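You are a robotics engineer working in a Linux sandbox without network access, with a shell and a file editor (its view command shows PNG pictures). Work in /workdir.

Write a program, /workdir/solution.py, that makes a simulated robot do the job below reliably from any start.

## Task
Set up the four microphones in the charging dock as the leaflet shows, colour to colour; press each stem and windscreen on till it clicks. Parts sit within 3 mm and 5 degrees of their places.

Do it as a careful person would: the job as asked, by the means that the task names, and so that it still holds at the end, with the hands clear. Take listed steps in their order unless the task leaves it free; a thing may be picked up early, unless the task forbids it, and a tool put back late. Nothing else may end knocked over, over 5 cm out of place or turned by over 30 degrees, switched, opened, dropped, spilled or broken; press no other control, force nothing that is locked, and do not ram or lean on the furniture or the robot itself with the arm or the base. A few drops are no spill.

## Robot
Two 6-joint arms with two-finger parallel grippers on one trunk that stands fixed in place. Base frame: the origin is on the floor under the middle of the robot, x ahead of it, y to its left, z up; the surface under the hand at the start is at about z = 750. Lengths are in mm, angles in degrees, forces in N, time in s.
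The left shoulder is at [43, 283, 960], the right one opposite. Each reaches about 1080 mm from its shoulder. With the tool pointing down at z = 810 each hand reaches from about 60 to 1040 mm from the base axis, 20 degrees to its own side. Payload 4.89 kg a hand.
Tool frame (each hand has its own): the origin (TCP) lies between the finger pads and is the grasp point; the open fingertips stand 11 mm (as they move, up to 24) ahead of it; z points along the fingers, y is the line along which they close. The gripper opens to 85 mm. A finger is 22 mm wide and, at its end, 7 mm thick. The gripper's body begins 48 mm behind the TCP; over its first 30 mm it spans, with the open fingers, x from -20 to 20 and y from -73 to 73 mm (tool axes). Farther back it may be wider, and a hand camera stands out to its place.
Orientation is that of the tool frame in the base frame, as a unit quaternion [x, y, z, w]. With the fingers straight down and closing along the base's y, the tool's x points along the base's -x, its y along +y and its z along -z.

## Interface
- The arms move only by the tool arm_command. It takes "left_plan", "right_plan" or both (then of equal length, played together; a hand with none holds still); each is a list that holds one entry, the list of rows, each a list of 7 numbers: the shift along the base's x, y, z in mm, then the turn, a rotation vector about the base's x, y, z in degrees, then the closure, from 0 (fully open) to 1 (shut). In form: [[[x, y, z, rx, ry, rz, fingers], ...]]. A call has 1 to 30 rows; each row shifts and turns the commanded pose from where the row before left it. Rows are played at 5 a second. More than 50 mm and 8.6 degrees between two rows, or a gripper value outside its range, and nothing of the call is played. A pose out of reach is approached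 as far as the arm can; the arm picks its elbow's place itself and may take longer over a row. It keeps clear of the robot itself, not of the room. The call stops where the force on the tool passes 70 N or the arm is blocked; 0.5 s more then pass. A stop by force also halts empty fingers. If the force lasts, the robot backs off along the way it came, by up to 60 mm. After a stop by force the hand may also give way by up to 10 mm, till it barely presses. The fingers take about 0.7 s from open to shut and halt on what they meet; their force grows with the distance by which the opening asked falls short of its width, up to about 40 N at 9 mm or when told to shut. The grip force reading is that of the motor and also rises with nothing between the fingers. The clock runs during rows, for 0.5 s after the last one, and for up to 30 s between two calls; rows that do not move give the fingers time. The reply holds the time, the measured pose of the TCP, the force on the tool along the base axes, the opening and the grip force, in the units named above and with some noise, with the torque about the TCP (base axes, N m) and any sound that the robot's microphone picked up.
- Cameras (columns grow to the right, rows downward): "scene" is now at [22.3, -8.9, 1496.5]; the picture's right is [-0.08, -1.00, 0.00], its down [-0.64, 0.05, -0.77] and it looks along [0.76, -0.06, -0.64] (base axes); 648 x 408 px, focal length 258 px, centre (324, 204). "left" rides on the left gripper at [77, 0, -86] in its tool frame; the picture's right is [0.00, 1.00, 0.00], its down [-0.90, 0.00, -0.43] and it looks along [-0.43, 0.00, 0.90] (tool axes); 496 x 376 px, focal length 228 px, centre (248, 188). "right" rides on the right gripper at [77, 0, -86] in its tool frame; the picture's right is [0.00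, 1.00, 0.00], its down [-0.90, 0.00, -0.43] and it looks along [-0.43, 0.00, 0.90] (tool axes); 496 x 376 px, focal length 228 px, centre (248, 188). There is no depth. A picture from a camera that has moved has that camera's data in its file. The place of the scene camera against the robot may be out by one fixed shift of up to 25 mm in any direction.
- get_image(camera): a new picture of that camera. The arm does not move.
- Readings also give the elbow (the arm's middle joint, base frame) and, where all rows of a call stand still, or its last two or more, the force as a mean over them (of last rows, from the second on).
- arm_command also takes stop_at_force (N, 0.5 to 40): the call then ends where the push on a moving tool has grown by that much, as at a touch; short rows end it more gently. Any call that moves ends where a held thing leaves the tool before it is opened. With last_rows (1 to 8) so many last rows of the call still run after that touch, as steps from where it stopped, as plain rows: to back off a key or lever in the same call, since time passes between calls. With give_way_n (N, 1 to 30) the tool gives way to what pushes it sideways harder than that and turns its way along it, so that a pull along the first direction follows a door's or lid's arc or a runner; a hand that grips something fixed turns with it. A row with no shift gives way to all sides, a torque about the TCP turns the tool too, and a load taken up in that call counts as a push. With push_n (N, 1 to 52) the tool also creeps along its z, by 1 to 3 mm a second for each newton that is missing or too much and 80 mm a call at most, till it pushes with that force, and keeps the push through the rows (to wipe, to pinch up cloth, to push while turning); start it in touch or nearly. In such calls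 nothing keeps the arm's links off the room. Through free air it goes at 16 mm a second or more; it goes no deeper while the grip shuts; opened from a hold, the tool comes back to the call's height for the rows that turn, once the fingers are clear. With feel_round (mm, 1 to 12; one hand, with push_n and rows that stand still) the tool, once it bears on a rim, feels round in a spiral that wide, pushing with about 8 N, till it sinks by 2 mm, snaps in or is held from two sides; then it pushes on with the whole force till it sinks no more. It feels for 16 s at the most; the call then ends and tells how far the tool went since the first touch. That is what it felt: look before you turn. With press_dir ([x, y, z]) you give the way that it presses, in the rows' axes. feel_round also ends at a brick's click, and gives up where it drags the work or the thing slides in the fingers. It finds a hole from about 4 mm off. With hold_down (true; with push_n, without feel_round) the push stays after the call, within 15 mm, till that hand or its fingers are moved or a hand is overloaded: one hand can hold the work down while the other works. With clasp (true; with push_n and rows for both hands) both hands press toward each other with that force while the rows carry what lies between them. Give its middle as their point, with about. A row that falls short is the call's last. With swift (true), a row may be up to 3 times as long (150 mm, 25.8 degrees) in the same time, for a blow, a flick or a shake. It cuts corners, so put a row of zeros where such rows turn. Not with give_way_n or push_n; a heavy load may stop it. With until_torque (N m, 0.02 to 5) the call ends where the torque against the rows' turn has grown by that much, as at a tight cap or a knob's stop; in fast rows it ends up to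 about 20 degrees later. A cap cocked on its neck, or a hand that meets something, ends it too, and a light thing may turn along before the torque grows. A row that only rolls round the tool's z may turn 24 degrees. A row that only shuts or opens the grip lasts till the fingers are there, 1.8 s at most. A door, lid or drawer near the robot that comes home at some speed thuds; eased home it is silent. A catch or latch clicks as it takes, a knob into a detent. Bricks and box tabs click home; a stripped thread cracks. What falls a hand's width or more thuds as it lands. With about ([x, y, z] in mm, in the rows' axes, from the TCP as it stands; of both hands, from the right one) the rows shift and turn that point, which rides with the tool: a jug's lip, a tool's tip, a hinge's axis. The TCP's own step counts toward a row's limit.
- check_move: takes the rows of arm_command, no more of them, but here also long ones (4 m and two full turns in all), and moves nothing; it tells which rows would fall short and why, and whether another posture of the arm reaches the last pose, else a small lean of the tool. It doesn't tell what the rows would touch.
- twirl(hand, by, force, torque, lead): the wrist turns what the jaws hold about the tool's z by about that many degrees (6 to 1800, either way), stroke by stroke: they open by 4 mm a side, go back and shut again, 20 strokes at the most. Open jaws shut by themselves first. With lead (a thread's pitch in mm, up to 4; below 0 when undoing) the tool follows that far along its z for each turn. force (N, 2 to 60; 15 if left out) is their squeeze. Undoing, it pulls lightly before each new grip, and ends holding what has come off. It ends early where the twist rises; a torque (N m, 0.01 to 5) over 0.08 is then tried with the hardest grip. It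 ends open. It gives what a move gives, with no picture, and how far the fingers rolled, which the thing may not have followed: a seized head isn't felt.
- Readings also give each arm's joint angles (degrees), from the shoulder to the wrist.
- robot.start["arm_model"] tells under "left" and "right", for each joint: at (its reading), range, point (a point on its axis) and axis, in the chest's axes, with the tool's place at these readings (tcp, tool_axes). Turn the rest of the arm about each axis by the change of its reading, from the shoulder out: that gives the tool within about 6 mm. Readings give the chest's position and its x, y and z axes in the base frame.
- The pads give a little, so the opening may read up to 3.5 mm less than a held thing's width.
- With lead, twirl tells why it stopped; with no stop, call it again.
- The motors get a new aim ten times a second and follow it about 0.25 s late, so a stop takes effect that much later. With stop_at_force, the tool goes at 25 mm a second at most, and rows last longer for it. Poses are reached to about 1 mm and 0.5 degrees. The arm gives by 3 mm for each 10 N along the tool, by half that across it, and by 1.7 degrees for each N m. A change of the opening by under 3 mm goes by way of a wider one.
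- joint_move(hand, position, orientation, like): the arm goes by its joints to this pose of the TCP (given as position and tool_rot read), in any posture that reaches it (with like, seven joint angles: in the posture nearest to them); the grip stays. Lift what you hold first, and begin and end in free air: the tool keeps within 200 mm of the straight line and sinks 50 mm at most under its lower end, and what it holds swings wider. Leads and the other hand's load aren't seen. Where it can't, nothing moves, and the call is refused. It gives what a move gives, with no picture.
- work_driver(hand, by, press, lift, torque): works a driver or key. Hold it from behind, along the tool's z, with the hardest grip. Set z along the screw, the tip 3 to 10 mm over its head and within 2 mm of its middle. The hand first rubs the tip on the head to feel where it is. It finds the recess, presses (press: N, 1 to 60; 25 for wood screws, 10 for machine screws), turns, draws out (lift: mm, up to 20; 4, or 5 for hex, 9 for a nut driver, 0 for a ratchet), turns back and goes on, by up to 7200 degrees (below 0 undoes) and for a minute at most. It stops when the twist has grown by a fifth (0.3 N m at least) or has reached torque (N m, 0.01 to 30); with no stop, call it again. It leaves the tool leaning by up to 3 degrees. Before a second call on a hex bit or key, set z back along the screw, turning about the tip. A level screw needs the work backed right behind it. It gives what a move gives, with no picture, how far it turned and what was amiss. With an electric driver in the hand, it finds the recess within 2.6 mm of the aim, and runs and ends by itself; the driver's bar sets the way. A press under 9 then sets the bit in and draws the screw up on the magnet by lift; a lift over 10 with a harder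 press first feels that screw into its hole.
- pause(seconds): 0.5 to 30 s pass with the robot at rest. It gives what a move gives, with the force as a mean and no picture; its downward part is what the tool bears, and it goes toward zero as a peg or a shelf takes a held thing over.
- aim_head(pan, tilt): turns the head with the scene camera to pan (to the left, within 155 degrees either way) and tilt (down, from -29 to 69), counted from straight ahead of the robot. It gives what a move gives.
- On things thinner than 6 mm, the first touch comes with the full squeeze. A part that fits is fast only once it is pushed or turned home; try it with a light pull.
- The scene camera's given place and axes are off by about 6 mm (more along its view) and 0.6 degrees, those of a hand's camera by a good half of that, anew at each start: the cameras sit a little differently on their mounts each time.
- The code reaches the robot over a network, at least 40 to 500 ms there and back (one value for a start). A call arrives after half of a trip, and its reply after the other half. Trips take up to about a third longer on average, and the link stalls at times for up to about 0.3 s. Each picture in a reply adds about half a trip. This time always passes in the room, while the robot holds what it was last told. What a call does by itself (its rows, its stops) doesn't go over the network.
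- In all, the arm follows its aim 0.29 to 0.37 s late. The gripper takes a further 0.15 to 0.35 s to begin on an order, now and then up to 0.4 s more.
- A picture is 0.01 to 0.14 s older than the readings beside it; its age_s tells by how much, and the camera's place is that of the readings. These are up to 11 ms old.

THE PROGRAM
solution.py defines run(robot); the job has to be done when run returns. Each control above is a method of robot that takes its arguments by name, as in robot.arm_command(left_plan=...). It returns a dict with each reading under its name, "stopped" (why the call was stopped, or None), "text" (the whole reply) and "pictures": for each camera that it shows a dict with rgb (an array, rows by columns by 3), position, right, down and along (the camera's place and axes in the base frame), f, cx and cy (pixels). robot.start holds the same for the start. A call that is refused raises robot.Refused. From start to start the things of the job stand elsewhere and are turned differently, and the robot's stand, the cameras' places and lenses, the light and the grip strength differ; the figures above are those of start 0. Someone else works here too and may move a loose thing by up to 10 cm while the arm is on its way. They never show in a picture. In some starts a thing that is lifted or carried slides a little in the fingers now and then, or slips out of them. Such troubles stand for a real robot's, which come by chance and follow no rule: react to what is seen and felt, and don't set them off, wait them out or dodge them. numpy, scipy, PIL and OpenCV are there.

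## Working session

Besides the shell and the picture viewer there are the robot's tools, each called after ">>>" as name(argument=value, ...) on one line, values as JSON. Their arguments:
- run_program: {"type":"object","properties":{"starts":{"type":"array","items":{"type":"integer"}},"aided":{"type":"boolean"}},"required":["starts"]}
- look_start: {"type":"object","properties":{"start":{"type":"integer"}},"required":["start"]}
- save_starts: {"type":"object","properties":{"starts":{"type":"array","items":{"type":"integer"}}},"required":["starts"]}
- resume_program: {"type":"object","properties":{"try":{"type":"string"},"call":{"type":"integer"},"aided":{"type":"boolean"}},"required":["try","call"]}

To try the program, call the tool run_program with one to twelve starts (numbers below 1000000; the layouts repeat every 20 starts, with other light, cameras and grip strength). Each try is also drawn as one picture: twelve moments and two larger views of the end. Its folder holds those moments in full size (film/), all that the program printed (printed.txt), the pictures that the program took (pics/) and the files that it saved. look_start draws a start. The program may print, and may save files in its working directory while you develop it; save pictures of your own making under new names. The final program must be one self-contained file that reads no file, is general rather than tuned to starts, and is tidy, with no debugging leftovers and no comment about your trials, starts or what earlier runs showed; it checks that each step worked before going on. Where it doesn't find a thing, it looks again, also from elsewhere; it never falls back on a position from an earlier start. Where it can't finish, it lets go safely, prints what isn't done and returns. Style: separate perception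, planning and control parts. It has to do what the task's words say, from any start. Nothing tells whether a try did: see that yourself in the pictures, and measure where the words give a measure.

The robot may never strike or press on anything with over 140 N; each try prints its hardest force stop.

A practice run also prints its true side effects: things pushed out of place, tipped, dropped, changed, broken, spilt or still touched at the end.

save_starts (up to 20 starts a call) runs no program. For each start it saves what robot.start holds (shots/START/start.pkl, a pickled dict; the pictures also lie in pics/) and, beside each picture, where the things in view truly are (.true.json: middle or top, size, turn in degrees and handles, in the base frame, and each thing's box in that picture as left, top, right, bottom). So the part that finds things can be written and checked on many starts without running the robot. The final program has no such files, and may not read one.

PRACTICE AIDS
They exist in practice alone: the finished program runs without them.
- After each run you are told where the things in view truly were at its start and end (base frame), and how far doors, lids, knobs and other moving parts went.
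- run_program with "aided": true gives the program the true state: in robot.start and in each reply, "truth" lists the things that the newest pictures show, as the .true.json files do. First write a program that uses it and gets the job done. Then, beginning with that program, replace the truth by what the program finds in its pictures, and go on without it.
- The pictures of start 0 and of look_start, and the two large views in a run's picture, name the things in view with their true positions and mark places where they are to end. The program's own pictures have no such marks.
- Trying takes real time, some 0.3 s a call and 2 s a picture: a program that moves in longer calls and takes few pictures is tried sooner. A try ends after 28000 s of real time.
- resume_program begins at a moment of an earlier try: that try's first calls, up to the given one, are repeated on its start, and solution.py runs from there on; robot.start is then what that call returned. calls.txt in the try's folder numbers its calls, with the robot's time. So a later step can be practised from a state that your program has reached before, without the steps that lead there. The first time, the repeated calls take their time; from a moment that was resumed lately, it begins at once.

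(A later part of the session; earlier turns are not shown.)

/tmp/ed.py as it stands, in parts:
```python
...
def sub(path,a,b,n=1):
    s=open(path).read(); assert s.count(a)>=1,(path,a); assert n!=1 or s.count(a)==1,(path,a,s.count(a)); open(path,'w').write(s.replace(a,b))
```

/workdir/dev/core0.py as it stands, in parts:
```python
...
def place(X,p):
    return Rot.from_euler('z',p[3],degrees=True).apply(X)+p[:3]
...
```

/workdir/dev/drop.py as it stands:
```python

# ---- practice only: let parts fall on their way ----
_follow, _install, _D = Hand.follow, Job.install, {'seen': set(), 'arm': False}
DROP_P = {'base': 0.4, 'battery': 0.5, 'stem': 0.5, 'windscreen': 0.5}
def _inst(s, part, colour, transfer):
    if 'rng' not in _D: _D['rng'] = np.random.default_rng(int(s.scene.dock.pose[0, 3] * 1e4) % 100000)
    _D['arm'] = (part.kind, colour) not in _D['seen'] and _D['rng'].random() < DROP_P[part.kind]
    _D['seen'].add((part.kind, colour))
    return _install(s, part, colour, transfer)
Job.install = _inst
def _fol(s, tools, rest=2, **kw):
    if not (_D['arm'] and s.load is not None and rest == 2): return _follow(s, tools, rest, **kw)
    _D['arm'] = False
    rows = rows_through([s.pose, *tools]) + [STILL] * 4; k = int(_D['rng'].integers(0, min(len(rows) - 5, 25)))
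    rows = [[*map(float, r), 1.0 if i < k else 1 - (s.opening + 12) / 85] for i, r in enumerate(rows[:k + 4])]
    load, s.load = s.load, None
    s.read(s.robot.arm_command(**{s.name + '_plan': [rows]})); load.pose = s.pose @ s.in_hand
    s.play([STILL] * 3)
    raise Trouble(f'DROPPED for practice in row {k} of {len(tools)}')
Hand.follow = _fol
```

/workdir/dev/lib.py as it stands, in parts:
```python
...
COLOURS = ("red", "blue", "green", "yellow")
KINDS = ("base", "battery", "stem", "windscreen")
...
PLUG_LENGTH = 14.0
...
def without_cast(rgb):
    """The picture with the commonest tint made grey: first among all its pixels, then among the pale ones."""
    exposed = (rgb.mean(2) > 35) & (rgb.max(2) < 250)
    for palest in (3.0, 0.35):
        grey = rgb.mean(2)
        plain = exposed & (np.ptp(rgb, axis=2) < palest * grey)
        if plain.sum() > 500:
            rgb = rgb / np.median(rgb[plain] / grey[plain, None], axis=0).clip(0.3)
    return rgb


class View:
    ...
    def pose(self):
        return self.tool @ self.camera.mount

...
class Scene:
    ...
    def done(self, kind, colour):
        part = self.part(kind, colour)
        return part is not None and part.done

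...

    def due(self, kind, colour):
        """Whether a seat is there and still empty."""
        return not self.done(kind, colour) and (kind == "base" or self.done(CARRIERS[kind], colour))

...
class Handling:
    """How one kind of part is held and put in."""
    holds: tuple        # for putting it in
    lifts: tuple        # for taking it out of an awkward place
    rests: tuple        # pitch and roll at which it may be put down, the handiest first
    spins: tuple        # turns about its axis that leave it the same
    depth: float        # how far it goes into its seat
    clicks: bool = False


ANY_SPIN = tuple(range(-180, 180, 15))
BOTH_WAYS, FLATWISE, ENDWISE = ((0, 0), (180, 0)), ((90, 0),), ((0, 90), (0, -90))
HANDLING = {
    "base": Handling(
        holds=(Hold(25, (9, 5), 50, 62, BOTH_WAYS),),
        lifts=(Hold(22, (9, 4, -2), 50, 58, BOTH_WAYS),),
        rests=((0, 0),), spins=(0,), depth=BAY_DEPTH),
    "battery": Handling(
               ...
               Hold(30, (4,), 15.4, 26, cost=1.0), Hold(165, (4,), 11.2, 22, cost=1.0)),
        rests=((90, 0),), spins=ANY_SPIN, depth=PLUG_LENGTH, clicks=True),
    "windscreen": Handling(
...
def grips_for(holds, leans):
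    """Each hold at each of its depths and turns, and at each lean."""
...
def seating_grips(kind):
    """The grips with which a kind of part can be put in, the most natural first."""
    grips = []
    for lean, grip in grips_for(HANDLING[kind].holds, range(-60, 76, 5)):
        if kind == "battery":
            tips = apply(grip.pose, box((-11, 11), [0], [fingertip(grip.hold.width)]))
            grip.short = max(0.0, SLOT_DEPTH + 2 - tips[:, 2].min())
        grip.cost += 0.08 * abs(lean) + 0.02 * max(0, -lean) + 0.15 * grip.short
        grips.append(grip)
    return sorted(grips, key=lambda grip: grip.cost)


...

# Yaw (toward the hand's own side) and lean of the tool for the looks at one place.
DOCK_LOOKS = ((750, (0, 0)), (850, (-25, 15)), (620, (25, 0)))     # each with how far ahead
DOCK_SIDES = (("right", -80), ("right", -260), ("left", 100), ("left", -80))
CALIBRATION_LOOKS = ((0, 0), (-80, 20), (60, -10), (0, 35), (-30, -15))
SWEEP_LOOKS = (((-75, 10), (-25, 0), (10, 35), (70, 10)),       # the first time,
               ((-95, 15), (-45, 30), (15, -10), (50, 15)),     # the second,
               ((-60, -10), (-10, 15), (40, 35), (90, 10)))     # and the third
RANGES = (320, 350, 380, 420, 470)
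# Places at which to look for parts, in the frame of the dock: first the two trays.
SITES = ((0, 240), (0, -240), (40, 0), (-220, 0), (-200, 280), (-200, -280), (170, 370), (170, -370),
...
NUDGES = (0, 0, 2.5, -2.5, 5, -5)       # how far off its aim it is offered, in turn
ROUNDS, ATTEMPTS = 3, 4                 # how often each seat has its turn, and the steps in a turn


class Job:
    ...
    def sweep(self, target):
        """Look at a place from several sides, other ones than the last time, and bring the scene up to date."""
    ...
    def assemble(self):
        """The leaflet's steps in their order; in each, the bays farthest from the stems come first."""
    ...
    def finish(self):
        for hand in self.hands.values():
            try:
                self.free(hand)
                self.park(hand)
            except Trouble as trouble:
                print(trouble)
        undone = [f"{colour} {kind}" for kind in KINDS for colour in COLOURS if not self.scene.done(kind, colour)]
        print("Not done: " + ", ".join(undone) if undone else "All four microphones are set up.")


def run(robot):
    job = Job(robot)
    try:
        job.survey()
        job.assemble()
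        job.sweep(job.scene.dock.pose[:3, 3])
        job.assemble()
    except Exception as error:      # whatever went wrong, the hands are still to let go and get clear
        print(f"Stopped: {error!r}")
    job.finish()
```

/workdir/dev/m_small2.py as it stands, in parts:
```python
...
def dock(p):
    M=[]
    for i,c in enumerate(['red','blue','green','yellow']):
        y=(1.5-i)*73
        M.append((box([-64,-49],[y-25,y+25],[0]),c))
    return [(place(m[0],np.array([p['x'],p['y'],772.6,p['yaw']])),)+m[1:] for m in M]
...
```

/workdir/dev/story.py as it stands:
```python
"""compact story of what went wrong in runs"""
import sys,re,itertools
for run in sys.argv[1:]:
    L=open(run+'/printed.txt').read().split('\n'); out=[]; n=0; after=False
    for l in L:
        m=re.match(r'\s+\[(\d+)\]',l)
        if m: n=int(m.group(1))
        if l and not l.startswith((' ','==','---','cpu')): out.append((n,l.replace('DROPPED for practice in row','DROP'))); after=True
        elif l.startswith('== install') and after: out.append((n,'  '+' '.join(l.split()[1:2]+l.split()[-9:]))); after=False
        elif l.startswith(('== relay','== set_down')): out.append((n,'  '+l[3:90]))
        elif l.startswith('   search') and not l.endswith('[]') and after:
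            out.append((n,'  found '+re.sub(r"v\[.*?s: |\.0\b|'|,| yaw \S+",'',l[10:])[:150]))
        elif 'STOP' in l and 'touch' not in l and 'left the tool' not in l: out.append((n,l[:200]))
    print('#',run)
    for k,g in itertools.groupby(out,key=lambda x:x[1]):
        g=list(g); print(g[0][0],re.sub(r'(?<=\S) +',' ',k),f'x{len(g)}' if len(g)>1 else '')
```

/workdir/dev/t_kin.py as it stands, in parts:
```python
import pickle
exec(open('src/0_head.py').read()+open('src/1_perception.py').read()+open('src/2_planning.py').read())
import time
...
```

```bash
cd /workdir && python3 - <<'E'
import sys; sys.path.insert(0,'dev')
from ed import sub
sub('src/3_planning.py','''    for lean, grip in grips_for(HANDLING[kind].holds, range(-60, 76, 5)):
''','''    for lean, grip in grips_for(HANDLING[kind].holds, range(-60, HANDLING[kind].steepest + 1, 5)):
''')
sub('src/3_planning.py','''    clicks: bool = False


ANY''','''    clicks: bool = False
    steepest: int = 75  # the greatest lean of the fingers against its axis that still holds it well


ANY''')
sub('src/3_planning.py','depth=PLUG_LENGTH, clicks=True),','depth=PLUG_LENGTH, clicks=True, steepest=60),')
sub('src/3_planning.py','''    def due(self, kind, colour):
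''','''    def undone(self):
        return [f"{colour} {kind}" for kind in KINDS for colour in COLOURS if not self.done(kind, colour)]

    def due(self, kind, colour):
''')
sub('src/5_job.py','''        undone = [f"{colour} {kind}" for kind in KINDS for colour in COLOURS if not self.scene.done(kind, colour)]
''','''        undone = self.scene.undone()
''')
sub('src/5_job.py','''        job.assemble()
        job.sweep(job.scene.dock.pose[:3, 3])
        job.assemble()
''','''        for _ in range(PASSES):
            job.assemble()
            job.sweep(job.scene.dock.pose[:3, 3])
            if not job.scene.undone():
                break
''')
sub('src/5_job.py','''ROUNDS, ATTEMPTS = 3, 4                 # how often each seat has its turn, and the steps in a turn
''','''PASSES = 3                              # how often the leaflet is gone through while something is left
ROUNDS, ATTEMPTS = 3, 4                 # how often each seat has its turn in a pass, and the steps in a turn
''')
sub('src/5_job.py','''# Yaw (toward the hand's own side) and lean of the tool for the looks at one place.
DOCK_LOOKS = ((750, (0, 0)), (850, (-25, 15)), (620, (25, 0)))     # each with how far ahead
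DOCK_SIDES = (("right", -80), ("right", -260), ("left", 100), ("left", -80))
''','''# A look is the yaw (toward the hand's own side) and the lean of the tool.
# The dock is looked for at these distances ahead, each with its look, and by these hands so far to the left.
DOCK_LOOKS = ((750, (0, 0)), (850, (-25, 15)), (620, (25, 0)))
DOCK_SIDES = (("right", -80), ("right", -260), ("left", 100), ("left", -80))
''')
sub('src/5_job.py','''SWEEP_LOOKS = (((-75, 10), (-25, 0), (10, 35), (70, 10)),       # the first time,
               ((-95, 15), (-45, 30), (15, -10), (50, 15)),     # the second,
               ((-60, -10), (-10, 15), (40, 35), (90, 10)))     # and the third
RANGES = (320, 350, 380, 420, 470)
''','''SWEEP_LOOKS = (((-75, 10), (-25, 0), (10, 35), (70, 10)),       # at one place: the first time,
               ((-95, 15), (-45, 30), (15, -10), (50, 15)),     # the second,
               ((-60, -10), (-10, 15), (40, 35), (90, 10)))     # and the third
RANGES = (320, 350, 380, 420, 470)      # of the camera from what it looks at, the best first
''')
sub('src/1_perception.py','''    for palest in (3.0, 0.35):
        grey = rgb.mean(2)
        plain = exposed & (np.ptp(rgb, axis=2) < palest * grey)
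''','''    for saturation in (3.0, 0.35):
        grey = rgb.mean(2)
        plain = exposed & (np.ptp(rgb, axis=2) < saturation * grey)
''')
E
sed "s/^DROP_P = .*/DROP_P = {'base': 0, 'battery': 0, 'stem': 1.0, 'windscreen': 0}/" dev/drop.py > dev/drop_stem.py; ./build.sh dev/drop_stem.py; awk 'length>120' dev/lib.py; python3 -m pyflakes dev/lib.py 2>&1 | head
```

```text
python3.13: No module named pyflakes
```

>>> run_program(starts=[13,17,10], aided=true)

```text
start 13: the program ran to its end; ended at 1371 s after 596 calls; force stops 0; side effects: none; picture: runs/024_start13/film.png
truly, at the start (base frame, mm): microphone base middle [829.0, -328.0, 787.0], turned 3.0 degrees; battery pack middle [671.0, 192.0, 790.0], turned -91.0 degrees; microphone base middle [673.0, -338.0, 787.0], turned 3.0 degrees; battery pack middle [749.0, 191.0, 790.0], turned -91.0 degrees; microphone base middle [907.0, -324.0, 787.0], turned 3.0 degrees; battery pack middle [827.0, 190.0, 790.0], turned -91.0 degrees; microphone base middle [751.0, -333.0, 787.0], turned 3.0 degrees; battery pack middle [905.0, 189.0, 790.0], turned -91.0 degrees; gooseneck stem middle [748.0, 104.0, 860.0], turned -91.0 degrees; foam windscreen middle [905.0, 143.0, 790.0], turned -91.0 degrees; gooseneck stem middle [904.0, 102.0, 860.0], turned -91.0 degrees; foam windscreen middle [827.0, 144.0, 790.0], turned -91.0 degrees; gooseneck stem middle [670.0, 105.0, 860.0], turned -91.0 degrees; foam windscreen middle [749.0, 145.0, 790.0], turned -91.0 degrees; gooseneck stem middle [826.0, 103.0, 860.0], turned -91.0 degrees; foam windscreen middle [671.0, 146.0, 790.0], turned -91.0 degrees
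truly, at the end (base frame, mm): microphone base middle [805.0, 24.0, 779.0], turned -90.0 degrees; battery pack middle [836.0, -196.0, 790.0], turned -90.0 degrees; microphone base middle [805.0, -49.0, 779.0], turned -90.0 degrees; battery pack middle [835.0, -121.0, 790.0], turned -90.0 degrees; microphone base middle [805.0, -121.0, 779.0], turned -90.0 degrees; battery pack middle [835.0, -49.0, 790.0], turned -90.0 degrees; microphone base middle [806.0, -196.0, 779.0], turned -90.0 degrees; battery pack middle [835.0, 25.0, 790.0], turned 90.0 degrees; gooseneck stem middle [802.0, 24.0, 871.0], turned -45.0 degrees; foam windscreen middle [802.0, 24.0, 953.0], turned -161.0 degrees; gooseneck stem middle [802.0, -49.0, 871.0], turned -73.0 degrees; foam windscreen middle [802.0, -49.0, 953.0], turned -25.0 degrees; gooseneck stem middle [802.0, -121.0, 871.0], turned -4.0 degrees; foam windscreen middle [802.0, -121.0, 953.0], turned -19.0 degrees; gooseneck stem middle [725.0, 83.0, 758.0], turned 90.0 degrees; foam windscreen middle [671.0, 146.0, 790.0], turned -91.0 degrees
, 1088.5] F [0.0, 0.1, -0.6] w 85.1 0.1   
   [562] t1288.5 r 17r d[ 329.9  322.5 -101.5]  at [808.8, -155.6, 986.5] F [-0.2, -0.1, -0.3] w 85.2 0.0   
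   [564] t1291.7 r 11r d[-91.6 -15.9 -24.5]  at [717.6, -172.3, 962.3] F [-0.9, -1.1, -0.1] w 85.2 0.1   
   [566] t1295.8 r 15r d[73.3 92.4 36.4]  at [791.8, -79.4, 998.8] F [-1.1, 0.2, 0.6] w 85.2 0.0   
   [568] t1298.6 r 9r d[-41.6  62.6  14.3]  at [750.0, -16.7, 1012.8] F [0.1, -0.1, 0.3] w 85.2 0.1   
yellow stem: there is no room to grip it
   plan plan_install yellow stem False 1.1 s
   plan plan_relay yellow stem False 5.1 s
== recover yellow stem
== sweep [726.  83. 758.]
   [570] t1311.5 r 18r d[-269.7 -462.7   75.8]  at [480.0, -479.8, 1088.3] F [-0.3, -0.4, 0.6] w 85.2 0.1   
   [571] t1315.2 l 15r d[ 230.9 -346.1  -92.8]  at [711.4, 133.5, 995.1] F [-0.4, 0.1, -0.6] w 85.1 0.1   
   [573] t1318.4 l 11r d[ -0.1 -44.3   6.9]  at [710.6, 89.3, 1002.6] F [0.2, -0.2, -0.8] w 85.1 0.0   
   [575] t1321.6 l 11r d[-123.7  -31.2  -49.8]  at [587.5, 58.4, 952.9] F [0.3, 0.1, 0.3] w 85.1 0.1   
   [577] t1325.2 l 13r d[119.3 -26.4  42.3]  at [706.6, 32.3, 994.9] F [-0.4, 0.7, 1.3] w 85.1 0.0   
   search stem yellow v[572, 574, 576, 578] 1.3s: ['[814.5  83.1 757.2] y-90 t90 truth [725.0, 83.0, 758.0] yaw 90.0 tilt 90 err [ 1.  -0.5 -0.7]']
== sweep [805. -85. 771.]
   [579] t1331.5 l 17r d[-226.3  447.5   93.7]  at [480.1, 479.5, 1088.6] F [-0.3, 0.5, -0.1] w 85.1 0.1   
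   [580] t1335.7 r 17r d[316.2 382.8 -89.3]  at [795.9, -96.5, 998.0] F [-0.6, 0.3, -0.5] w 85.2 0.1   
   [582] t1339.3 r 13r d[-61.7   0.1 -10.3]  at [735.0, -96.5, 988.0] F [-0.3, 0.2, 0.1] w 85.2 0.1   
   [584] t1342.5 r 11r d[-35.2 101.7 -37.4]  at [698.7, 5.2, 951.1] F [0.3, 0.0, 0.0] w 85.2 0.1   
   [586] t1346.3 r 14r d[108.2 -37.1  42. ]  at [807.8, -31.8, 992.3] F [0.1, 0.6, -0.3] w 85.2 0.0   
yellow stem: there is no room to grip it
== sweep [805. -85. 771.]
   [588] t1354.6 r 30r d[ -17.  -103.6    0.6]  at [791.0, -136.0, 993.4] F [0.0, 0.0, 0.4] w 85.2 0.1   
   [590] t1358.2 r 13r d[-0.1 45.4  5.5]  at [789.8, -90.3, 998.7] F [0.0, -0.2, -0.7] w 85.2 0.0   
   [592] t1361.8 r 13r d[-121.2   30.5  -48.2]  at [668.0, -59.8, 950.9] F [0.0, 0.0, 0.7] w 85.2 0.1   
   [594] t1365.9 r 15r d[120.7  25.   41.9]  at [789.5, -34.5, 992.6] F [0.9, 0.5, 0.3] w 85.2 0.1   
   [596] t1371.3 r 18r d[-308.9 -445.    96.3]  at [481.3, -479.6, 1088.9] F [-0.2, -0.3, 0.1] w 85.2 0.0   
Not done: yellow stem, yellow windscreen
cpu 213.3
-

start 17: the program ran to its end; ended at 1036 s after 485 calls; force stops 0; side effects: none; picture: runs/024_start17/film.png
truly, at the start (base frame, mm): microphone base middle [825.0, -128.0, 787.0], turned 4.0 degrees; battery pack middle [702.0, 383.0, 790.0], turned -90.0 degrees; microphone base middle [669.0, -141.0, 787.0], turned 4.0 degrees; battery pack middle [780.0, 383.0, 790.0], turned -90.0 degrees; microphone base middle [903.0, -122.0, 787.0], turned 4.0 degrees; battery pack middle [858.0, 382.0, 790.0], turned -90.0 degrees; microphone base middle [747.0, -134.0, 787.0], turned 4.0 degrees; battery pack middle [936.0, 382.0, 790.0], turned -90.0 degrees; gooseneck stem middle [779.0, 296.0, 860.0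], turned -90.0 degrees; foam windscreen middle [935.0, 336.0, 790.0], turned -90.0 degrees; gooseneck stem middle [935.0, 295.0, 860.0], turned -90.0 degrees; foam windscreen middle [857.0, 336.0, 790.0], turned -90.0 degrees; gooseneck stem middle [701.0, 296.0, 860.0], turned -90.0 degrees; foam windscreen middle [779.0, 337.0, 790.0], turned -90.0 degrees; gooseneck stem middle [857.0, 295.0, 860.0], turned -90.0 degrees; foam windscreen middle [701.0, 337.0, 790.0], turned -90.0 degrees
truly, at the end (base frame, mm): microphone base middle [805.0, 225.0, 779.0], turned -90.0 degrees; battery pack middle [835.0, 5.0, 790.0], turned -89.0 degrees; microphone base middle [805.0, 151.0, 779.0], turned -90.0 degrees; battery pack middle [836.0, 78.0, 790.0], turned -91.0 degrees; microphone base middle [807.0, 78.0, 779.0], turned -91.0 degrees; battery pack middle [836.0, 151.0, 790.0], turned -90.0 degrees; microphone base middle [805.0, 5.0, 779.0], turned -90.0 degrees; battery pack middle [835.0, 226.0, 790.0], turned 90.0 degrees; gooseneck stem middle [802.0, 225.0, 871.0], turned -160.0 degrees; foam windscreen middle [802.0, 225.0, 953.0], turned -171.0 degrees; gooseneck stem middle [802.0, 151.0, 871.0], turned 110.0 degrees; foam windscreen middle [802.0, 151.0, 953.0], turned -17.0 degrees; gooseneck stem middle [804.0, 78.0, 871.0], turned -21.0 degrees; foam windscreen middle [804.0, 78.0, 953.0], turned -15.0 degrees; gooseneck stem middle [802.0, 5.0, 871.0], turned -154.0 degrees; foam windscreen middle [802.0, 5.0, 953.0], turned -160.0 degrees
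-0.7   2.  -20.7] {'stop_at_force': 8.0} at [934.6, 337.6, 823.4] F [0.0, 0.0, 0.6] w 40.1 0.0   
   [464] t991.1 l 2r d[ 0.4 -1.  -0. ] {'stop_at_force': 8.0} at [934.8, 336.4, 822.5] F [-0.8, -0.1, -0.7] w 40.1 0.2   
   [465] t993.2 l 7r d[  0.    0.  -21.1] {'stop_at_force': 8.0} at [934.6, 337.4, 802.6] F [0.3, 0.2, -1.3] w 40.1 0.0   
   [466] t995.2 l 3r d[0. 0. 0.]  at [934.5, 337.4, 802.6] F [1.4, -0.4, 0.0] w 27.7 39.6   
   [467] t997.3 l 7r d[ 0.  0. 52.]  at [934.0, 336.1, 854.2] F [-0.4, 1.4, 0.1] w 27.7 40.1   
   [468] t1001.9 l 17r d[-130.3 -110.3  164. ]  at [805.0, 226.3, 1017.5] F [-0.4, -0.5, 0.2] w 27.7 39.8   
   fit held red windscreen v[469] s0.99 n85 at [804.7 226.5 984.1] tilt 1.0 moved [ 0.9  0.6 -0.8] truth [803.0, 226.0, 1005.0] yaw -171.0 tilt 0 err [ 1.4  0.6 -0.9] pred  [ 0.9 -0.1 -0. ]
   fit red stem v[469] s0.79 n102 at [802.1 225.5 782.5] yaw -0.2 tilt 0.1 moved [-0.2  0.2 -0. ] truth [802.0, 225.0, 871.0] yaw -160.0 tilt 0 err [0.2 0.4 0. ] pred  [0.5 0.2 0. ]
   [470] t1004.0 l 6r d[ -1.8  -1.3 -21.6] {'stop_at_force': 8.0} at [802.9, 223.8, 995.6] F [-0.1, 0.9, 0.5] w 27.7 40.2   
   [471] t1005.2 l 2r d[0.1 1.1 0.3] {'stop_at_force': 8.0} at [802.8, 224.9, 995.9] F [0.2, -0.6, 0.0] w 27.7 39.6   
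   [472] t1008.9 l 14r d[  0.    0.  -33.3] {'stop_at_force': 6} at [804.1, 225.2, 965.5] F [1.3, -0.6, 0.8] w 27.7 39.4 STOP stopped in row 14 (left hand): touch  ('HEARD', 'snap')
   [473] t1010.6 l 3r d[0. 0. 0.]  at [804.1, 225.2, 965.4] F [-0.2, -0.4, 0.4] w 38.4 0.1   
   [474] t1012.5 l 6r d[ 0.  0. 42.]  at [803.8, 225.3, 1007.3] F [0.4, 0.3, -0.3] w 38.4 0.1   
   fit red windscreen v[475] s0.99 n99 at [802.8 225.2 933.3] yaw 14.9 tilt 0.1 moved [ 0.4 -0.1 -0.2] truth [802.0, 225.0, 953.0] yaw -171.0 tilt 0 err [0.8 0.2 0.3] pred  [0.4 0.3 0.5]
== sweep [806. 115. 772.]
   [476] t1018.2 l 21r d[  8.3 -42.  -22.9]  at [812.3, 183.6, 984.5] F [0.4, 0.4, 0.5] w 38.4 0.2   
   [477] t1020.5 l 3r d[0. 0. 0.]  at [812.2, 183.6, 984.6] F [0.2, 0.2, 0.5] w 85.3 0.1   
   [479] t1024.1 l 13r d[-90.1  14.8 -24.7]  at [722.8, 199.5, 960.4] F [0.2, 0.4, -0.4] w 85.3 0.1   
   [481] t1028.1 l 15r d[ 62.  -90.3  63.7]  at [783.9, 109.0, 1021.9] F [-0.4, -0.5, -1.0] w 85.3 0.1   
   [483] t1030.8 l 9r d[-32.2 -58.7 -12.1]  at [752.0, 49.2, 1011.4] F [0.0, -0.3, -0.3] w 85.3 0.0   
   [485] t1035.9 l 17r d[-272.1  430.9   78.6]  at [480.6, 479.8, 1089.1] F [0.0, 0.5, 0.1] w 85.3 0.1   
All four microphones are set up.
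cpu 122.2
-

start 10: the program ran to its end; ended at 2821 s after 1111 calls; force stops 0; side effects: none; picture: runs/024_start10/film.png
truly, at the start (base frame, mm): microphone base middle [789.0, -418.0, 787.0], turned 2.0 degrees; battery pack middle [626.0, 98.0, 790.0], turned -88.0 degrees; microphone base middle [633.0, -423.0, 787.0], turned 2.0 degrees; battery pack middle [704.0, 100.0, 790.0], turned -88.0 degrees; microphone base middle [867.0, -415.0, 787.0], turned 2.0 degrees; battery pack middle [782.0, 102.0, 790.0], turned -88.0 degrees; microphone base middle [711.0, -421.0, 787.0], turned 2.0 degrees; battery pack middle [860.0, 104.0, 790.0], turned -88.0 degrees; gooseneck stem middle [707.0, 13.0, 860.0], turned -88.0 degrees; foam windscreen middle [862.0, 58.0, 790.0], turned -88.0 degrees; gooseneck stem middle [863.0, 17.0, 860.0], turned -88.0 degrees; foam windscreen middle [784.0, 56.0, 790.0], turned -88.0 degrees; gooseneck stem middle [629.0, 11.0, 860.0], turned -88.0 degrees; foam windscreen middle [706.0, 54.0, 790.0], turned -88.0 degrees; gooseneck stem middle [785.0, 15.0, 860.0], turned -88.0 degrees; foam windscreen middle [628.0, 52.0, 790.0], turned -88.0 degrees
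truly, at the end (base frame, mm): microphone base middle [755.0, -77.0, 779.0], turned -90.0 degrees; battery pack middle [785.0, -295.0, 790.0], turned -90.0 degrees; microphone base middle [755.0, -148.0, 779.0], turned -90.0 degrees; battery pack middle [787.0, -222.0, 790.0], turned -91.0 degrees; microphone base middle [756.0, -221.0, 779.0], turned -91.0 degrees; battery pack middle [785.0, -149.0, 790.0], turned -89.0 degrees; microphone base middle [755.0, -295.0, 779.0], turned -90.0 degrees; battery pack middle [785.0, -77.0, 790.0], turned 90.0 degrees; gooseneck stem middle [752.0, -77.0, 871.0], turned -142.0 degrees; foam windscreen middle [752.0, -77.0, 953.0], turned -161.0 degrees; gooseneck stem middle [752.0, -148.0, 871.0], turned -35.0 degrees; foam windscreen middle [752.0, -148.0, 953.0], turned -162.0 degrees; gooseneck stem middle [753.0, -221.0, 871.0], turned 93.0 degrees; foam windscreen middle [753.0, -221.0, 953.0], turned -17.0 degrees; gooseneck stem middle [752.0, -295.0, 871.0], turned 24.0 degrees; foam windscreen middle [752.0, -295.0, 953.0], turned -18.0 degrees
 r 2r d[-0.4  0.1 -0.4] {'stop_at_force': 8.0} at [750.8, -295.8, 996.3] F [-0.4, 0.6, 0.0] w 27.9 41.6  ['hardest press of base, trunk or arm so far: 80 N', 'stops so far: 28'] 
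   [1096] t2786.8 r 2r d[-0.4  0.1 -0.5] {'stop_at_force': 8.0} at [749.5, -296.7, 996.6] F [0.4, 0.3, 0.4] w 27.9 41.6  ['hardest press of base, trunk or arm so far: 80 N', 'stops so far: 28'] 
   [1097] t2788.2 r 2r d[ 0.7  0.9 -0.7] {'stop_at_force': 8.0} at [750.5, -295.7, 995.4] F [0.1, 0.0, -0.5] w 27.9 41.8  ['hardest press of base, trunk or arm so far: 80 N', 'stops so far: 28'] 
   [1098] t2791.7 r 14r d[  0.    0.  -33.1] {'stop_at_force': 6} at [751.6, -295.0, 965.2] F [0.3, 0.5, 0.7] w 27.9 42.1 STOP stopped in row 14 (right hand): touch ['hardest press of base, trunk or arm so far: 80 N', 'stops so far: 28'] ('HEARD', 'snap')
   [1099] t2793.6 r 3r d[0. 0. 0.]  at [751.6, -295.0, 965.2] F [0.2, 0.1, 0.3] w 39.1 0.1  ['hardest press of base, trunk or arm so far: 80 N', 'stops so far: 28'] 
   [1100] t2795.7 r 6r d[ 0.  0. 42.]  at [750.3, -294.9, 1007.6] F [-0.9, 0.4, 1.1] w 39.1 0.1  ['hardest press of base, trunk or arm so far: 80 N', 'stops so far: 28'] 
   fit yellow windscreen v[1101] s0.93 n103 at [ 751.4 -295.3  933.8] yaw 120.1 tilt 0.3 moved [ 0.6  0.2 -0.2] truth [752.0, -295.0, 953.0] yaw -18.0 tilt 0 err [-0.5 -0.2  0.8] pred  [-1.1 -0.4  1.1]
== sweep [ 756. -185.  772.]
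   [1102] t2800.8 r 16r d[ 14.8 129.8  -6.1]  at [766.4, -164.3, 1000.2] F [1.0, -0.4, -0.3] w 39.1 0.1  ['hardest press of base, trunk or arm so far: 80 N', 'stops so far: 28'] 
   [1103] t2802.9 r 3r d[0. 0. 0.]  at [766.4, -164.3, 1000.2] F [0.5, -0.5, -0.3] w 85.1 0.0  ['hardest press of base, trunk or arm so far: 80 N', 'stops so far: 28'] 
   [1105] t2807.2 r 14r d[-83.5 -31.7 -10.1]  at [681.7, -197.2, 991.0] F [0.6, -1.6, 0.2] w 85.1 0.0  ['hardest press of base, trunk or arm so far: 80 N', 'stops so far: 28'] 
   [1107] t2810.8 r 11r d[-32.5 104.3 -38.7]  at [649.5, -92.9, 951.7] F [0.3, 0.6, 0.9] w 85.1 0.3  ['hardest press of base, trunk or arm so far: 80 N', 'stops so far: 28'] 
   [1109] t2815.1 r 14r d[108.3 -36.7  43.8]  at [757.5, -129.9, 995.7] F [-0.2, -0.2, 0.6] w 85.1 0.0  ['hardest press of base, trunk or arm so far: 80 N', 'stops so far: 28'] 
   [1111] t2820.4 r 16r d[-277.  -349.4   94.4]  at [479.4, -477.2, 1090.9] F [-0.4, -0.1, -0.4] w 85.1 0.0  ['hardest press of base, trunk or arm so far: 80 N', 'stops so far: 28'] 
All four microphones are set up.
cpu 356.5
-
```

```bash
cd /workdir; for s in 13 17 10; do python3 dev/story.py runs/024_start$s | cut -c1-170; done; grep -n -m3 "hardest press" runs/024_start10/printed.txt | cut -c1-330
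```

```text
# runs/024_start13
193 yellow stem: DROP 1 of 13 
202   found stem yellow [[813.7 81.8 757.1] y90 t90 truth [725 82 758] tilt 90 err [ 0.2 0.1 -0.9]] 
220   found stem yellow [[814.8 82.6 757. ] y90 t90 truth [725 82 758] tilt 90 err [ 1.3 0.3 -0.9]] 
229 yellow stem: there is no room to grip it 
229   install right h165 w11.2 lean 0 short 0.0 tw0.0 m9.0 
240 green stem: DROP 4 of 11 
249   found stem green [[739.9 -34.4 803. ] y-143 t90 truth [794 -105 804] tilt 91 err [-0.7 0. -1. ]] 
257   install right h70 w7.4 lean -55 short 0.0 tw0.0 m-0.1 
294 blue stem: DROP 2 of 10 
302   found stem blue [[856. 40.7 778.6] y91 t98 truth [919 -22 767] tilt 97 err [-1.2 0.6 -0.9]] 
310   install right h70 w7.4 lean -60 short 0.0 tw0.0 m-2.4 
338 red stem: DROP 2 of 6 
347   found stem red [[778.4 65.5 755.8] y96 t24 truth [778 102 837] tilt 24 err [-0.8 -0.4 -0.5]] 
357   install left h165 w11.2 lean 0 short 0.0 tw0.0 m8.6 
395 yellow stem: there is no room to grip it 
404   found stem yellow [[814.3 83.2 757.1] y-90 t90 truth [725 83 758] tilt 90 err [ 0.8 -0.4 -0.8]] 
413 yellow stem: there is no room to grip it 
413   install right h19 w28 lean 0 short 0.0 tw0.0 m8.7 
488 yellow stem: there is no room to grip it 
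497   found stem yellow [[814.1 83.5 757.4] y91 t90 truth [725 83 758] tilt 90 err [ 0.6 -0.4 -0.5] [811.3 83.8 767.2] y90 t90 truth [725 83 758] tilt 90 err [- 
506 yellow stem: there is no room to grip it 
515   found stem yellow [[814.7 83.4 757.1] y90 t90 truth [725 83 758] tilt 90 err [ 1.2 -0.1 -0.8]] 
524 yellow stem: there is no room to grip it 
541   found stem yellow [[814.3 83.5 756.9] y-90 t90 truth [725 83 758] tilt 90 err [ 0.8 -0.2 -1. ]] 
550 yellow stem: there is no room to grip it 
559   found stem yellow [[814. 83.5 757.4] y-91 t90 truth [725 83 758] tilt 90 err [ 0.5 -0.4 -0.5] [811.4 83.9 767.2] y90 t90 truth [725 83 758] tilt 90 err [ 
568 yellow stem: there is no room to grip it 
577   found stem yellow [[814.5 83.1 757.2] y-90 t90 truth [725 83 758] tilt 90 err [ 1. -0.5 -0.7]] 
586 yellow stem: there is no room to grip it 
596 Not done: yellow stem, yellow windscreen 
596 - 
# runs/024_start17
199 yellow stem: DROP 4 of 13 
208   found stem yellow [[834. 178. 773.8] y107 t30 truth [838 223 851] tilt 30 err [ 0. -0.6 -0.8]] 
216   install left h165 w11.2 lean 0 short 0.0 tw0.0 m8.4 
247 green stem: DROP 2 of 10 
256   found stem green [[508.6 97.6 758.1] y-148 t90 truth [557 22 758] tilt 90 err [-0.6 1.2 0. ]] 
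264   install left h105 w7.4 lean -55 short 0.0 tw0.0 m-0.1 
297 blue stem: DROP 0 of 9 
306   found stem blue [[946.6 259.1 753.9] y-161 t71 truth [876 212 782] tilt 71 err [0.6 1.2 0.6]] 
314   install left h70 w7.4 lean -55 short 0.0 tw0.0 m0.9 
323 blue stem: the fingers did not get hold of it 
332   found stem blue [[946.7 259.2 753.5] y-161 t71 truth [876 212 782] tilt 71 err [0.7 1.4 0.5]] 
340   install left h70 w7.4 lean -55 short 0.0 tw0.0 m0.5 
373 red stem: DROP 3 of 6 
382   found stem red [[797.1 263.1 798.4] y-25 t95 truth [797 351 790] tilt 95 err [0.1 0.3 0.5]] 
390   install left h165 w11.2 lean -25 short 0.0 tw0.0 m4.5 
485 All four microphones are set up. 
485 - 
# runs/024_start10
60 yellow base: it slipped out of the fingers 
69   found base yellow [[ 731.9 -292.5 772.5] y62 t0 truth [732 -292 789] tilt 0 err [-0.1 -0.5 0.5]] 
77   install right h25 w50 lean 0 short 0.0 tw0.0 m8.8 
88 yellow base: it slipped out of the fingers 
97   found base yellow [[ 730.7 -291.5 772.3] y62 t0 truth [731 -291 789] tilt 0 err [-0.3 -0.5 0.3]] 
105   install right h25 w50 lean 0 short 0.0 tw0.0 m8.8 
262 yellow stem: DROP 10 of 14 
271   found stem yellow [[ 728.9 -241.2 811.2] y29 t98 truth [736 -328 799] tilt 98 err [-0.3 -0.5 -0.5]] 
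279   install right h165 w11.2 lean -25 short 0.0 tw0.0 m4.3 
282    [282] t691.8 r 16r d[ 3.6 -284.7 -161.1] at [742.3, -366.7, 862.5] F [-0.4, -0.7, 0.2] w 30.8 0.1 STOP stopped in row 12 (right hand): the arm was blocked ['the ri
282 yellow stem: the right hand was held up (stopped in row 12 (right hand): the arm was blocked; the commanded pose is now the measured one) 
290   found stem yellow [[ 729. -240.8 810.7] y65 t98 truth [736 -328 799] tilt 98 err [-0.4 -0.2 -0.3]] 
298   install right h165 w11.2 lean -20 short 0.0 tw0.0 m4.5 
301    [301] t741.5 r 20r d[ 33.1 -290.9 -156.6] at [737.2, -356.7, 879.4] F [-0.6, 0.2, -0.2] w 29.9 0.1 STOP stopped in row 16 (right hand): the arm was blocked ['the r
301 yellow stem: the right hand was held up (stopped in row 16 (right hand): the arm was blocked; the commanded pose is now the measured one) 
309   found stem yellow [[ 728.8 -241. 811.2] y17 t98 truth [736 -328 799] tilt 98 err [-0.4 -0.4 0. ]] 
317   install right h165 w11.2 lean -25 short 0.0 tw0.0 m4.4 
320    [320] t789.8 r 16r d[ -16.1 -287.4 -161.8] at [746.2, -373.6, 859.0] F [-0.1, 0.1, -0.1] w 30.6 0.1 STOP stopped in row 13 (right hand): the arm was blocked ['the 
320 yellow stem: the right hand was held up (stopped in row 13 (right hand): the arm was blocked; the commanded pose is now the measured one) 
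328   found stem yellow [[ 728.8 -241. 811.1] y30 t98 truth [736 -328 799] tilt 98 err [-0.4 -0.4 -0.3]] 
336   install right h165 w11.2 lean 0 short 0.0 tw0.0 m9.0 
349 green stem: DROP 0 of 11 
358   found stem green [[698.5 18.3 791.9] y-146 t95 truth [662 99 784] tilt 95 err [-0.5 -0.7 -0.2]] 
366   install left h165 w11.2 lean -30 short 0.0 tw0.0 m4.7 
396 blue stem: DROP 1 of 10 
405   found stem blue [[945. -83. 757.9] y143 t90 truth [891 -154 758] tilt 90 err [ 0.5 0.5 -0.1]] 
413   found stem yellow [[ 729.2 -244. 821.3] y42 t106 truth [736 -329 798] tilt 105 err [ 0.5 0.1 -0.6]] 
413   install right h105 w7.4 lean -60 short 0.0 tw0.0 m-2.0 
441 red stem: DROP 4 of 7 
450   found stem red [[763.1 -3.5 757.9] y103 t90 truth [677 -23 758] tilt 90 err [ 0. -1. -0.2]] 
458   relay red stem [ 556. -268. 758.] left h165 w11.2 lean 90 short 0.0 tw0 m6.8 
469   set_down left [ 556. -268. 758.] 
470 red stem: it slipped out of the fingers 
477   found stem red [[ 570.1 -265.2 758.1] y11 t90 truth [553 -178 758] tilt 90 err [-0.1 -0.4 0.1]] 
485   install left h105 w7.4 lean -60 short 0.0 tw0.0 m-1.0 
509    [509] t1248.2 r 19r d[ 257.8 119.5 -251. ] at [709.4, -373.7, 868.4] F [-0.6, -0.8, -0.3] w 28.5 0.0 STOP stopped in row 16 (right hand): the arm was blocked (uppe
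509 yellow stem: the right hand was held up (stopped in row 16 (right hand): the arm was blocked (upper arm on something outside); the commanded pose is now the measured 
517   found stem yellow [[ 728.9 -243.7 820.7] y71 t105 truth [736 -329 798] tilt 105 err [-0.5 0.1 -0.2]] 
525   install right h105 w7.4 lean -35 short 0.0 tw0.0 m2.5 
528    [528] t1297.9 r 18r d[ -20.4 -230.3 -155.1] at [727.7, -356.5, 854.2] F [0.7, -1.2, 1.3] w 27.8 0.1 STOP stopped in row 17 (right hand): the arm was blocked ['the 
528 yellow stem: the right hand was held up (stopped in row 17 (right hand): the arm was blocked; the commanded pose is now the measured one) 
536   found stem yellow [[ 728.8 -243.9 821.2] y120 t105 truth [736 -329 798] tilt 105 err [-0.3 0. -0.3]] 
544   install right h105 w7.4 lean -35 short 0.0 tw0.0 m2.5 
547    [547] t1349.2 r 17r d[ -2.1 -226.3 -155.1] at [730.8, -352.4, 850.6] F [-0.1, -0.6, -0.2] w 28.1 0.1 STOP stopped in row 16 (right hand): the arm was blocked (uppe
547 yellow stem: the right hand was held up (stopped in row 16 (right hand): the arm was blocked (upper arm on something outside); the commanded pose is now the measured 
555   found stem yellow [[ 728.8 -243.7 820.7] y64 t105 truth [736 -329 798] tilt 105 err [-0.3 0.1 -0.4]] 
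563   install right h105 w7.4 lean -35 short 0.0 tw0.0 m2.5 
566    [566] t1400.9 r 18r d[ 26.2 -231.5 -150.2] at [731.4, -351.6, 850.2] F [0.5, 0.0, 0.0] w 27.6 0.1 STOP stopped in row 17 (right hand): the arm was blocked (upper a
566 yellow stem: the right hand was held up (stopped in row 17 (right hand): the arm was blocked (upper arm on something outside); the commanded pose is now the measured 
575   found stem yellow [[ 729.1 -243.6 820.6] y21 t105 truth [736 -329 798] tilt 105 err [-0.2 0.3 -0.7]] 
583   install right h105 w7.4 lean -35 short 0.0 tw0.0 m2.4 
586    [586] t1452.1 r 19r d[ -22.6 -229.8 -155.3] at [726.0, -354.6, 848.0] F [-0.4, 0.0, 0.7] w 27.5 0.1 STOP stopped in row 18 (right hand): the arm was blocked ['the 
586 yellow stem: the right hand was held up (stopped in row 18 (right hand): the arm was blocked; the commanded pose is now the measured one) 
594   found stem yellow [[ 729. -243.8 820.9] y40 t105 truth [736 -329 798] tilt 105 err [-0.2 0.1 -0.5]] 
602   install right h105 w7.4 lean -35 short 0.0 tw0.0 m2.4 
605    [605] t1502.3 r 17r d[ -1.7 -226.4 -154.1] at [732.6, -353.5, 850.8] F [0.7, -0.4, 0.6] w 27.8 0.0 STOP stopped in row 16 (right hand): the arm was blocked ['the r
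605 yellow stem: the right hand was held up (stopped in row 16 (right hand): the arm was blocked; the commanded pose is now the measured one) 
613   found stem yellow [[ 728.8 -243.8 820.8] y114 t105 truth [736 -329 798] tilt 105 err [-0.3 0.1 -0.4]] 
621   install right h105 w7.4 lean -35 short 0.0 tw0.0 m2.5 
624    [624] t1553.4 r 18r d[ 25.3 -233. -150.1] at [732.5, -355.8, 846.4] F [-1.1, -0.4, -0.3] w 27.6 0.1 STOP stopped in row 18 (right hand): the arm was blocked (upper
624 yellow stem: the right hand was held up (stopped in row 18 (right hand): the arm was blocked (upper arm on something outside); the commanded pose is now the measured 
633   found stem yellow [[ 728.8 -243.5 820.5] y99 t105 truth [736 -329 798] tilt 105 err [-0.5 0.3 -0.2]] 
641   install right h105 w7.4 lean -35 short 0.0 tw0.0 m2.4 
644    [644] t1604.6 r 19r d[ -21.7 -229.9 -153.5] at [731.8, -355.0, 846.1] F [-0.2, -0.3, -0.5] w 28.2 0.1 STOP stopped in row 19 (right hand): the arm was blocked ['th
644 yellow stem: the right hand was held up (stopped in row 19 (right hand): the arm was blocked; the commanded pose is now the measured one) 
652   found stem yellow [[ 728.9 -243.9 820.6] y116 t105 truth [736 -329 798] tilt 105 err [-0.2 0.1 -0.8]] 
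660   install right h19 w28 lean 0 short 0.0 tw0.0 m8.7 
725    [725] t1790.3 r 18r d[ 36.8 -244.7 -176.7] at [729.8, -354.0, 845.6] F [-0.1, -0.4, -0.2] w 27.9 0.0 STOP stopped in row 18 (right hand): the arm was blocked (uppe
725 yellow stem: the right hand was held up (stopped in row 18 (right hand): the arm was blocked (upper arm on something outside); the commanded pose is now the measured 
733   found stem yellow [[ 728.8 -243.9 820.5] y79 t105 truth [736 -329 798] tilt 105 err [-0.3 -0.1 -0.6]] 
741   install right h105 w7.4 lean -35 short 0.0 tw0.0 m2.4 
744    [744] t1842.7 r 20r d[ -23.7 -231.4 -154.6] at [730.6, -356.8, 847.1] F [-0.3, 0.1, -0.3] w 28.0 0.0 STOP stopped in row 20 (right hand): the arm was blocked ['the
744 yellow stem: the right hand was held up (stopped in row 20 (right hand): the arm was blocked; the commanded pose is now the measured one) 
753   found stem yellow [[ 729. -243.8 820.4] y128 t105 truth [736 -329 798] tilt 105 err [-0.4 -0. -0.5]] 
761   install right h105 w7.4 lean -35 short 0.0 tw0.0 m2.5 
764    [764] t1897.8 r 20r d[ -1.5 -227.1 -153.2] at [731.6, -356.5, 847.7] F [0.0, -0.4, 0.1] w 28.4 0.0 STOP stopped in row 20 (right hand): the arm was blocked (upper 
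764 yellow stem: the right hand was held up (stopped in row 20 (right hand): the arm was blocked (upper arm on something outside); the commanded pose is now the measured 
772   found stem yellow [[ 728.9 -244.1 820.7] y163 t105 truth [736 -329 798] tilt 105 err [-0.1 -0.1 -0.8]] 
781   install right h105 w7.4 lean -35 short 0.0 tw0.0 m2.4 
784    [784] t1951.5 r 18r d[ 35.6 -246.1 -175.2] at [731.7, -356.0, 845.7] F [-0.3, -0.7, -0.1] w 28.1 0.1 STOP stopped in row 18 (right hand): the arm was blocked (uppe
784 yellow stem: the right hand was held up (stopped in row 18 (right hand): the arm was blocked (upper arm on something outside); the commanded pose is now the measured 
792   found stem yellow [[ 728.8 -243.9 820.5] y30 t105 truth [736 -329 798] tilt 105 err [-0.4 -0.1 -0.4]] 
800   install right h105 w7.4 lean -35 short 0.0 tw0.0 m2.4 
803    [803] t2004.4 r 20r d[ -21.6 -231.5 -155.2] at [733.9, -358.2, 844.2] F [-0.9, 0.3, -0.8] w 28.1 0.0 STOP stopped in row 20 (right hand): the arm was blocked (uppe
803 yellow stem: the right hand was held up (stopped in row 20 (right hand): the arm was blocked (upper arm on something outside); the commanded pose is now the measured 
812   found stem yellow [[ 729.1 -243.7 820.5] y68 t105 truth [736 -329 798] tilt 105 err [-0.2 0.1 -0.6]] 
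820   install right h105 w7.4 lean -35 short 0.0 tw0.0 m2.5 
823    [823] t2058.8 r 20r d[ -2.1 -226.3 -154.7] at [733.2, -357.9, 846.1] F [0.6, -0.1, 0.5] w 27.8 0.1 STOP stopped in row 20 (right hand): the arm was blocked (upper 
823 yellow stem: the right hand was held up (stopped in row 20 (right hand): the arm was blocked (upper arm on something outside); the commanded pose is now the measured 
831   found stem yellow [[ 728.7 -244. 821. ] y91 t105 truth [736 -329 798] tilt 105 err [-0.4 -0.1 -0.3]] 
840   install right h105 w7.4 lean -35 short 0.0 tw0.0 m2.4 
843    [843] t2113.7 r 18r d[ 38.9 -244.6 -174.7] at [732.8, -356.6, 848.2] F [0.9, -0.2, 0.0] w 28.0 0.0 STOP stopped in row 18 (right hand): the arm was blocked (upper 
843 yellow stem: the right hand was held up (stopped in row 18 (right hand): the arm was blocked (upper arm on something outside); the commanded pose is now the measured 
851   found stem yellow [[ 728.8 -244. 820.6] y120 t105 truth [736 -329 798] tilt 105 err [-0.3 -0.2 -0.3]] 
859   install right h105 w7.4 lean -35 short 0.0 tw0.0 m2.5 
862    [862] t2166.8 r 20r d[ -21.3 -230.8 -153.6] at [735.7, -357.6, 846.3] F [0.0, 0.0, -0.4] w 27.9 0.0 STOP stopped in row 20 (right hand): the arm was blocked (upper
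862 yellow stem: the right hand was held up (stopped in row 20 (right hand): the arm was blocked (upper arm on something outside); the commanded pose is now the measured 
871   found stem yellow [[ 729. -243.8 820.5] y23 t105 truth [736 -329 798] tilt 105 err [-0.4 0. -0.5]] 
879   install right h105 w7.4 lean -35 short 0.0 tw0.0 m2.5 
882    [882] t2221.9 r 20r d[ -4.2 -228.6 -154.2] at [733.7, -357.7, 845.5] F [0.0, -0.1, -0.9] w 27.5 0.2 STOP stopped in row 20 (right hand): the arm was blocked (upper
882 yellow stem: the right hand was held up (stopped in row 20 (right hand): the arm was blocked (upper arm on something outside); the commanded pose is now the measured 
890   found stem yellow [[ 728.9 -244. 820.8] y137 t105 truth [736 -329 798] tilt 105 err [-0.1 -0.1 -0.7]] 
899   install right h105 w7.4 lean -35 short 0.0 tw0.0 m2.4 
902    [902] t2275.0 r 18r d[ 37.9 -246. -175.2] at [733.4, -355.8, 845.6] F [0.6, -0.4, -0.2] w 27.6 0.2 STOP stopped in row 18 (right hand): the arm was blocked ['the r
902 yellow stem: the right hand was held up (stopped in row 18 (right hand): the arm was blocked; the commanded pose is now the measured one) 
910   found stem yellow [[ 728.9 -243.9 820.7] y59 t105 truth [736 -329 798] tilt 105 err [-0.2 -0.1 -0.4]] 
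918   install right h105 w7.4 lean -35 short 0.0 tw0.0 m2.5 
921    [921] t2328.0 r 20r d[ -22.3 -231. -153.7] at [734.1, -358.5, 845.5] F [-0.5, 0.2, -0.4] w 27.7 0.1 STOP stopped in row 20 (right hand): the arm was blocked (upper
921 yellow stem: the right hand was held up (stopped in row 20 (right hand): the arm was blocked (upper arm on something outside); the commanded pose is now the measured 
930   found stem yellow [[ 728.9 -243.7 820.2] y111 t105 truth [736 -329 798] tilt 105 err [-0.3 0.1 -0.8]] 
938   install right h105 w7.4 lean -35 short 0.0 tw0.0 m2.5 
941    [941] t2382.6 r 20r d[ -3.2 -226.5 -155.8] at [734.0, -359.7, 842.8] F [0.7, -0.3, 0.0] w 27.8 0.1 STOP stopped in row 20 (right hand): the arm was blocked (upper 
941 yellow stem: the right hand was held up (stopped in row 20 (right hand): the arm was blocked (upper arm on something outside); the commanded pose is now the measured 
949   found stem yellow [[ 728.8 -244. 820.9] y138 t105 truth [736 -329 798] tilt 105 err [-0.2 -0. -0.6]] 
966   install right h105 w7.4 lean -35 short 0.0 tw0.0 m2.4 
969    [969] t2455.8 r 20r d[ -20.3 -229.7 -156. ] at [735.6, -356.0, 843.8] F [-0.8, -0.1, -0.5] w 28.5 0.1 STOP stopped in row 20 (right hand): the arm was blocked ['th
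969 yellow stem: the right hand was held up (stopped in row 20 (right hand): the arm was blocked; the commanded pose is now the measured one) 
977   found stem yellow [[ 728.8 -244. 820.6] y25 t105 truth [736 -329 798] tilt 105 err [-0.2 -0.1 -0.5]] 
985   install right h105 w7.4 lean -35 short 0.0 tw0.0 m2.4 
988    [988] t2509.2 r 20r d[ -1.8 -227.8 -154.3] at [733.8, -358.1, 844.9] F [-0.2, -0.3, -0.6] w 28.0 0.2 STOP stopped in row 20 (right hand): the arm was blocked (uppe
988 yellow stem: the right hand was held up (stopped in row 20 (right hand): the arm was blocked (upper arm on something outside); the commanded pose is now the measured 
997   found stem yellow [[ 729. -243.8 820.3] y32 t105 truth [736 -329 798] tilt 105 err [-0.3 -0.1 -0.4]] 
1005   install right h105 w7.4 lean -35 short 0.0 tw0.0 m2.5 
1008    [1008] t2563.0 r 18r d[ 35. -244.9 -176. ] at [734.6, -356.8, 842.3] F [-0.5, 0.6, -1.2] w 28.1 0.1 STOP stopped in row 18 (right hand): the arm was blocked (uppe
1008 yellow stem: the right hand was held up (stopped in row 18 (right hand): the arm was blocked (upper arm on something outside); the commanded pose is now the measured
1016   found stem yellow [[ 729. -244.1 820.4] y138 t105 truth [736 -329 798] tilt 105 err [-0.2 -0.3 -0.8]] 
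1024   install right h105 w7.4 lean -35 short 0.0 tw0.0 m2.4 
1027    [1027] t2615.6 r 20r d[ -19.5 -231.3 -155.7] at [734.3, -357.9, 843.1] F [0.2, -0.6, -0.5] w 28.1 0.0 STOP stopped in row 20 (right hand): the arm was blocked ['t
1027 yellow stem: the right hand was held up (stopped in row 20 (right hand): the arm was blocked; the commanded pose is now the measured one) 
1035   found stem yellow [[ 729. -243.9 820.2] y39 t105 truth [736 -329 798] tilt 105 err [-0.3 -0.1 -0.7]] 
1043   install right h105 w7.4 lean -35 short 0.0 tw0.0 m2.5 
1048    [1048] t2671.7 r 6r d[ 0.4 -1.9 -20. ] {'stop_at_force': 8.0} at [737.1, -358.2, 833.3] F [-0.4, 0.1, 0.0] w 28.1 0.0 STOP stopped in row 5 (right hand): the arm 
1049 yellow stem: the fingers did not get hold of it 
1058   found stem yellow [[ 728.9 -243.8 820.2] y110 t105 truth [736 -329 798] tilt 105 err [-0.3 -0. -0.6]] 
1066   install right h105 w7.4 lean -45 short 0.0 tw0.0 m1.8 
1111 All four microphones are set up. 
1111 - 
317:   [301] t741.5 r 20r d[  33.1 -290.9 -156.6]  at [737.2, -356.7, 879.4] F [-0.6, 0.2, -0.2] w 29.9 0.1 STOP stopped in row 16 (right hand): the arm was blocked ['the right upper arm leant on something, up to 81 N', 'hardest press of base, trunk or arm so far: 32 N', 'stops so far: 2'] 
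321:   [302] t747.7 r 25r d[  7.6  48.3 122.1]  at [745.3, -308.9, 1001.3] F [-0.5, 0.8, 0.1] w 29.9 0.0  ['hardest press of base, trunk or arm so far: 32 N', 'stops so far: 2'] 
322:   [303] t749.9 r 3r d[0. 0. 0.]  at [745.3, -308.9, 1001.4] F [-0.3, 0.1, 0.2] w 85.0 0.0  ['hardest press of base, trunk or arm so far: 32 N', 'stops so far: 2'] 
```

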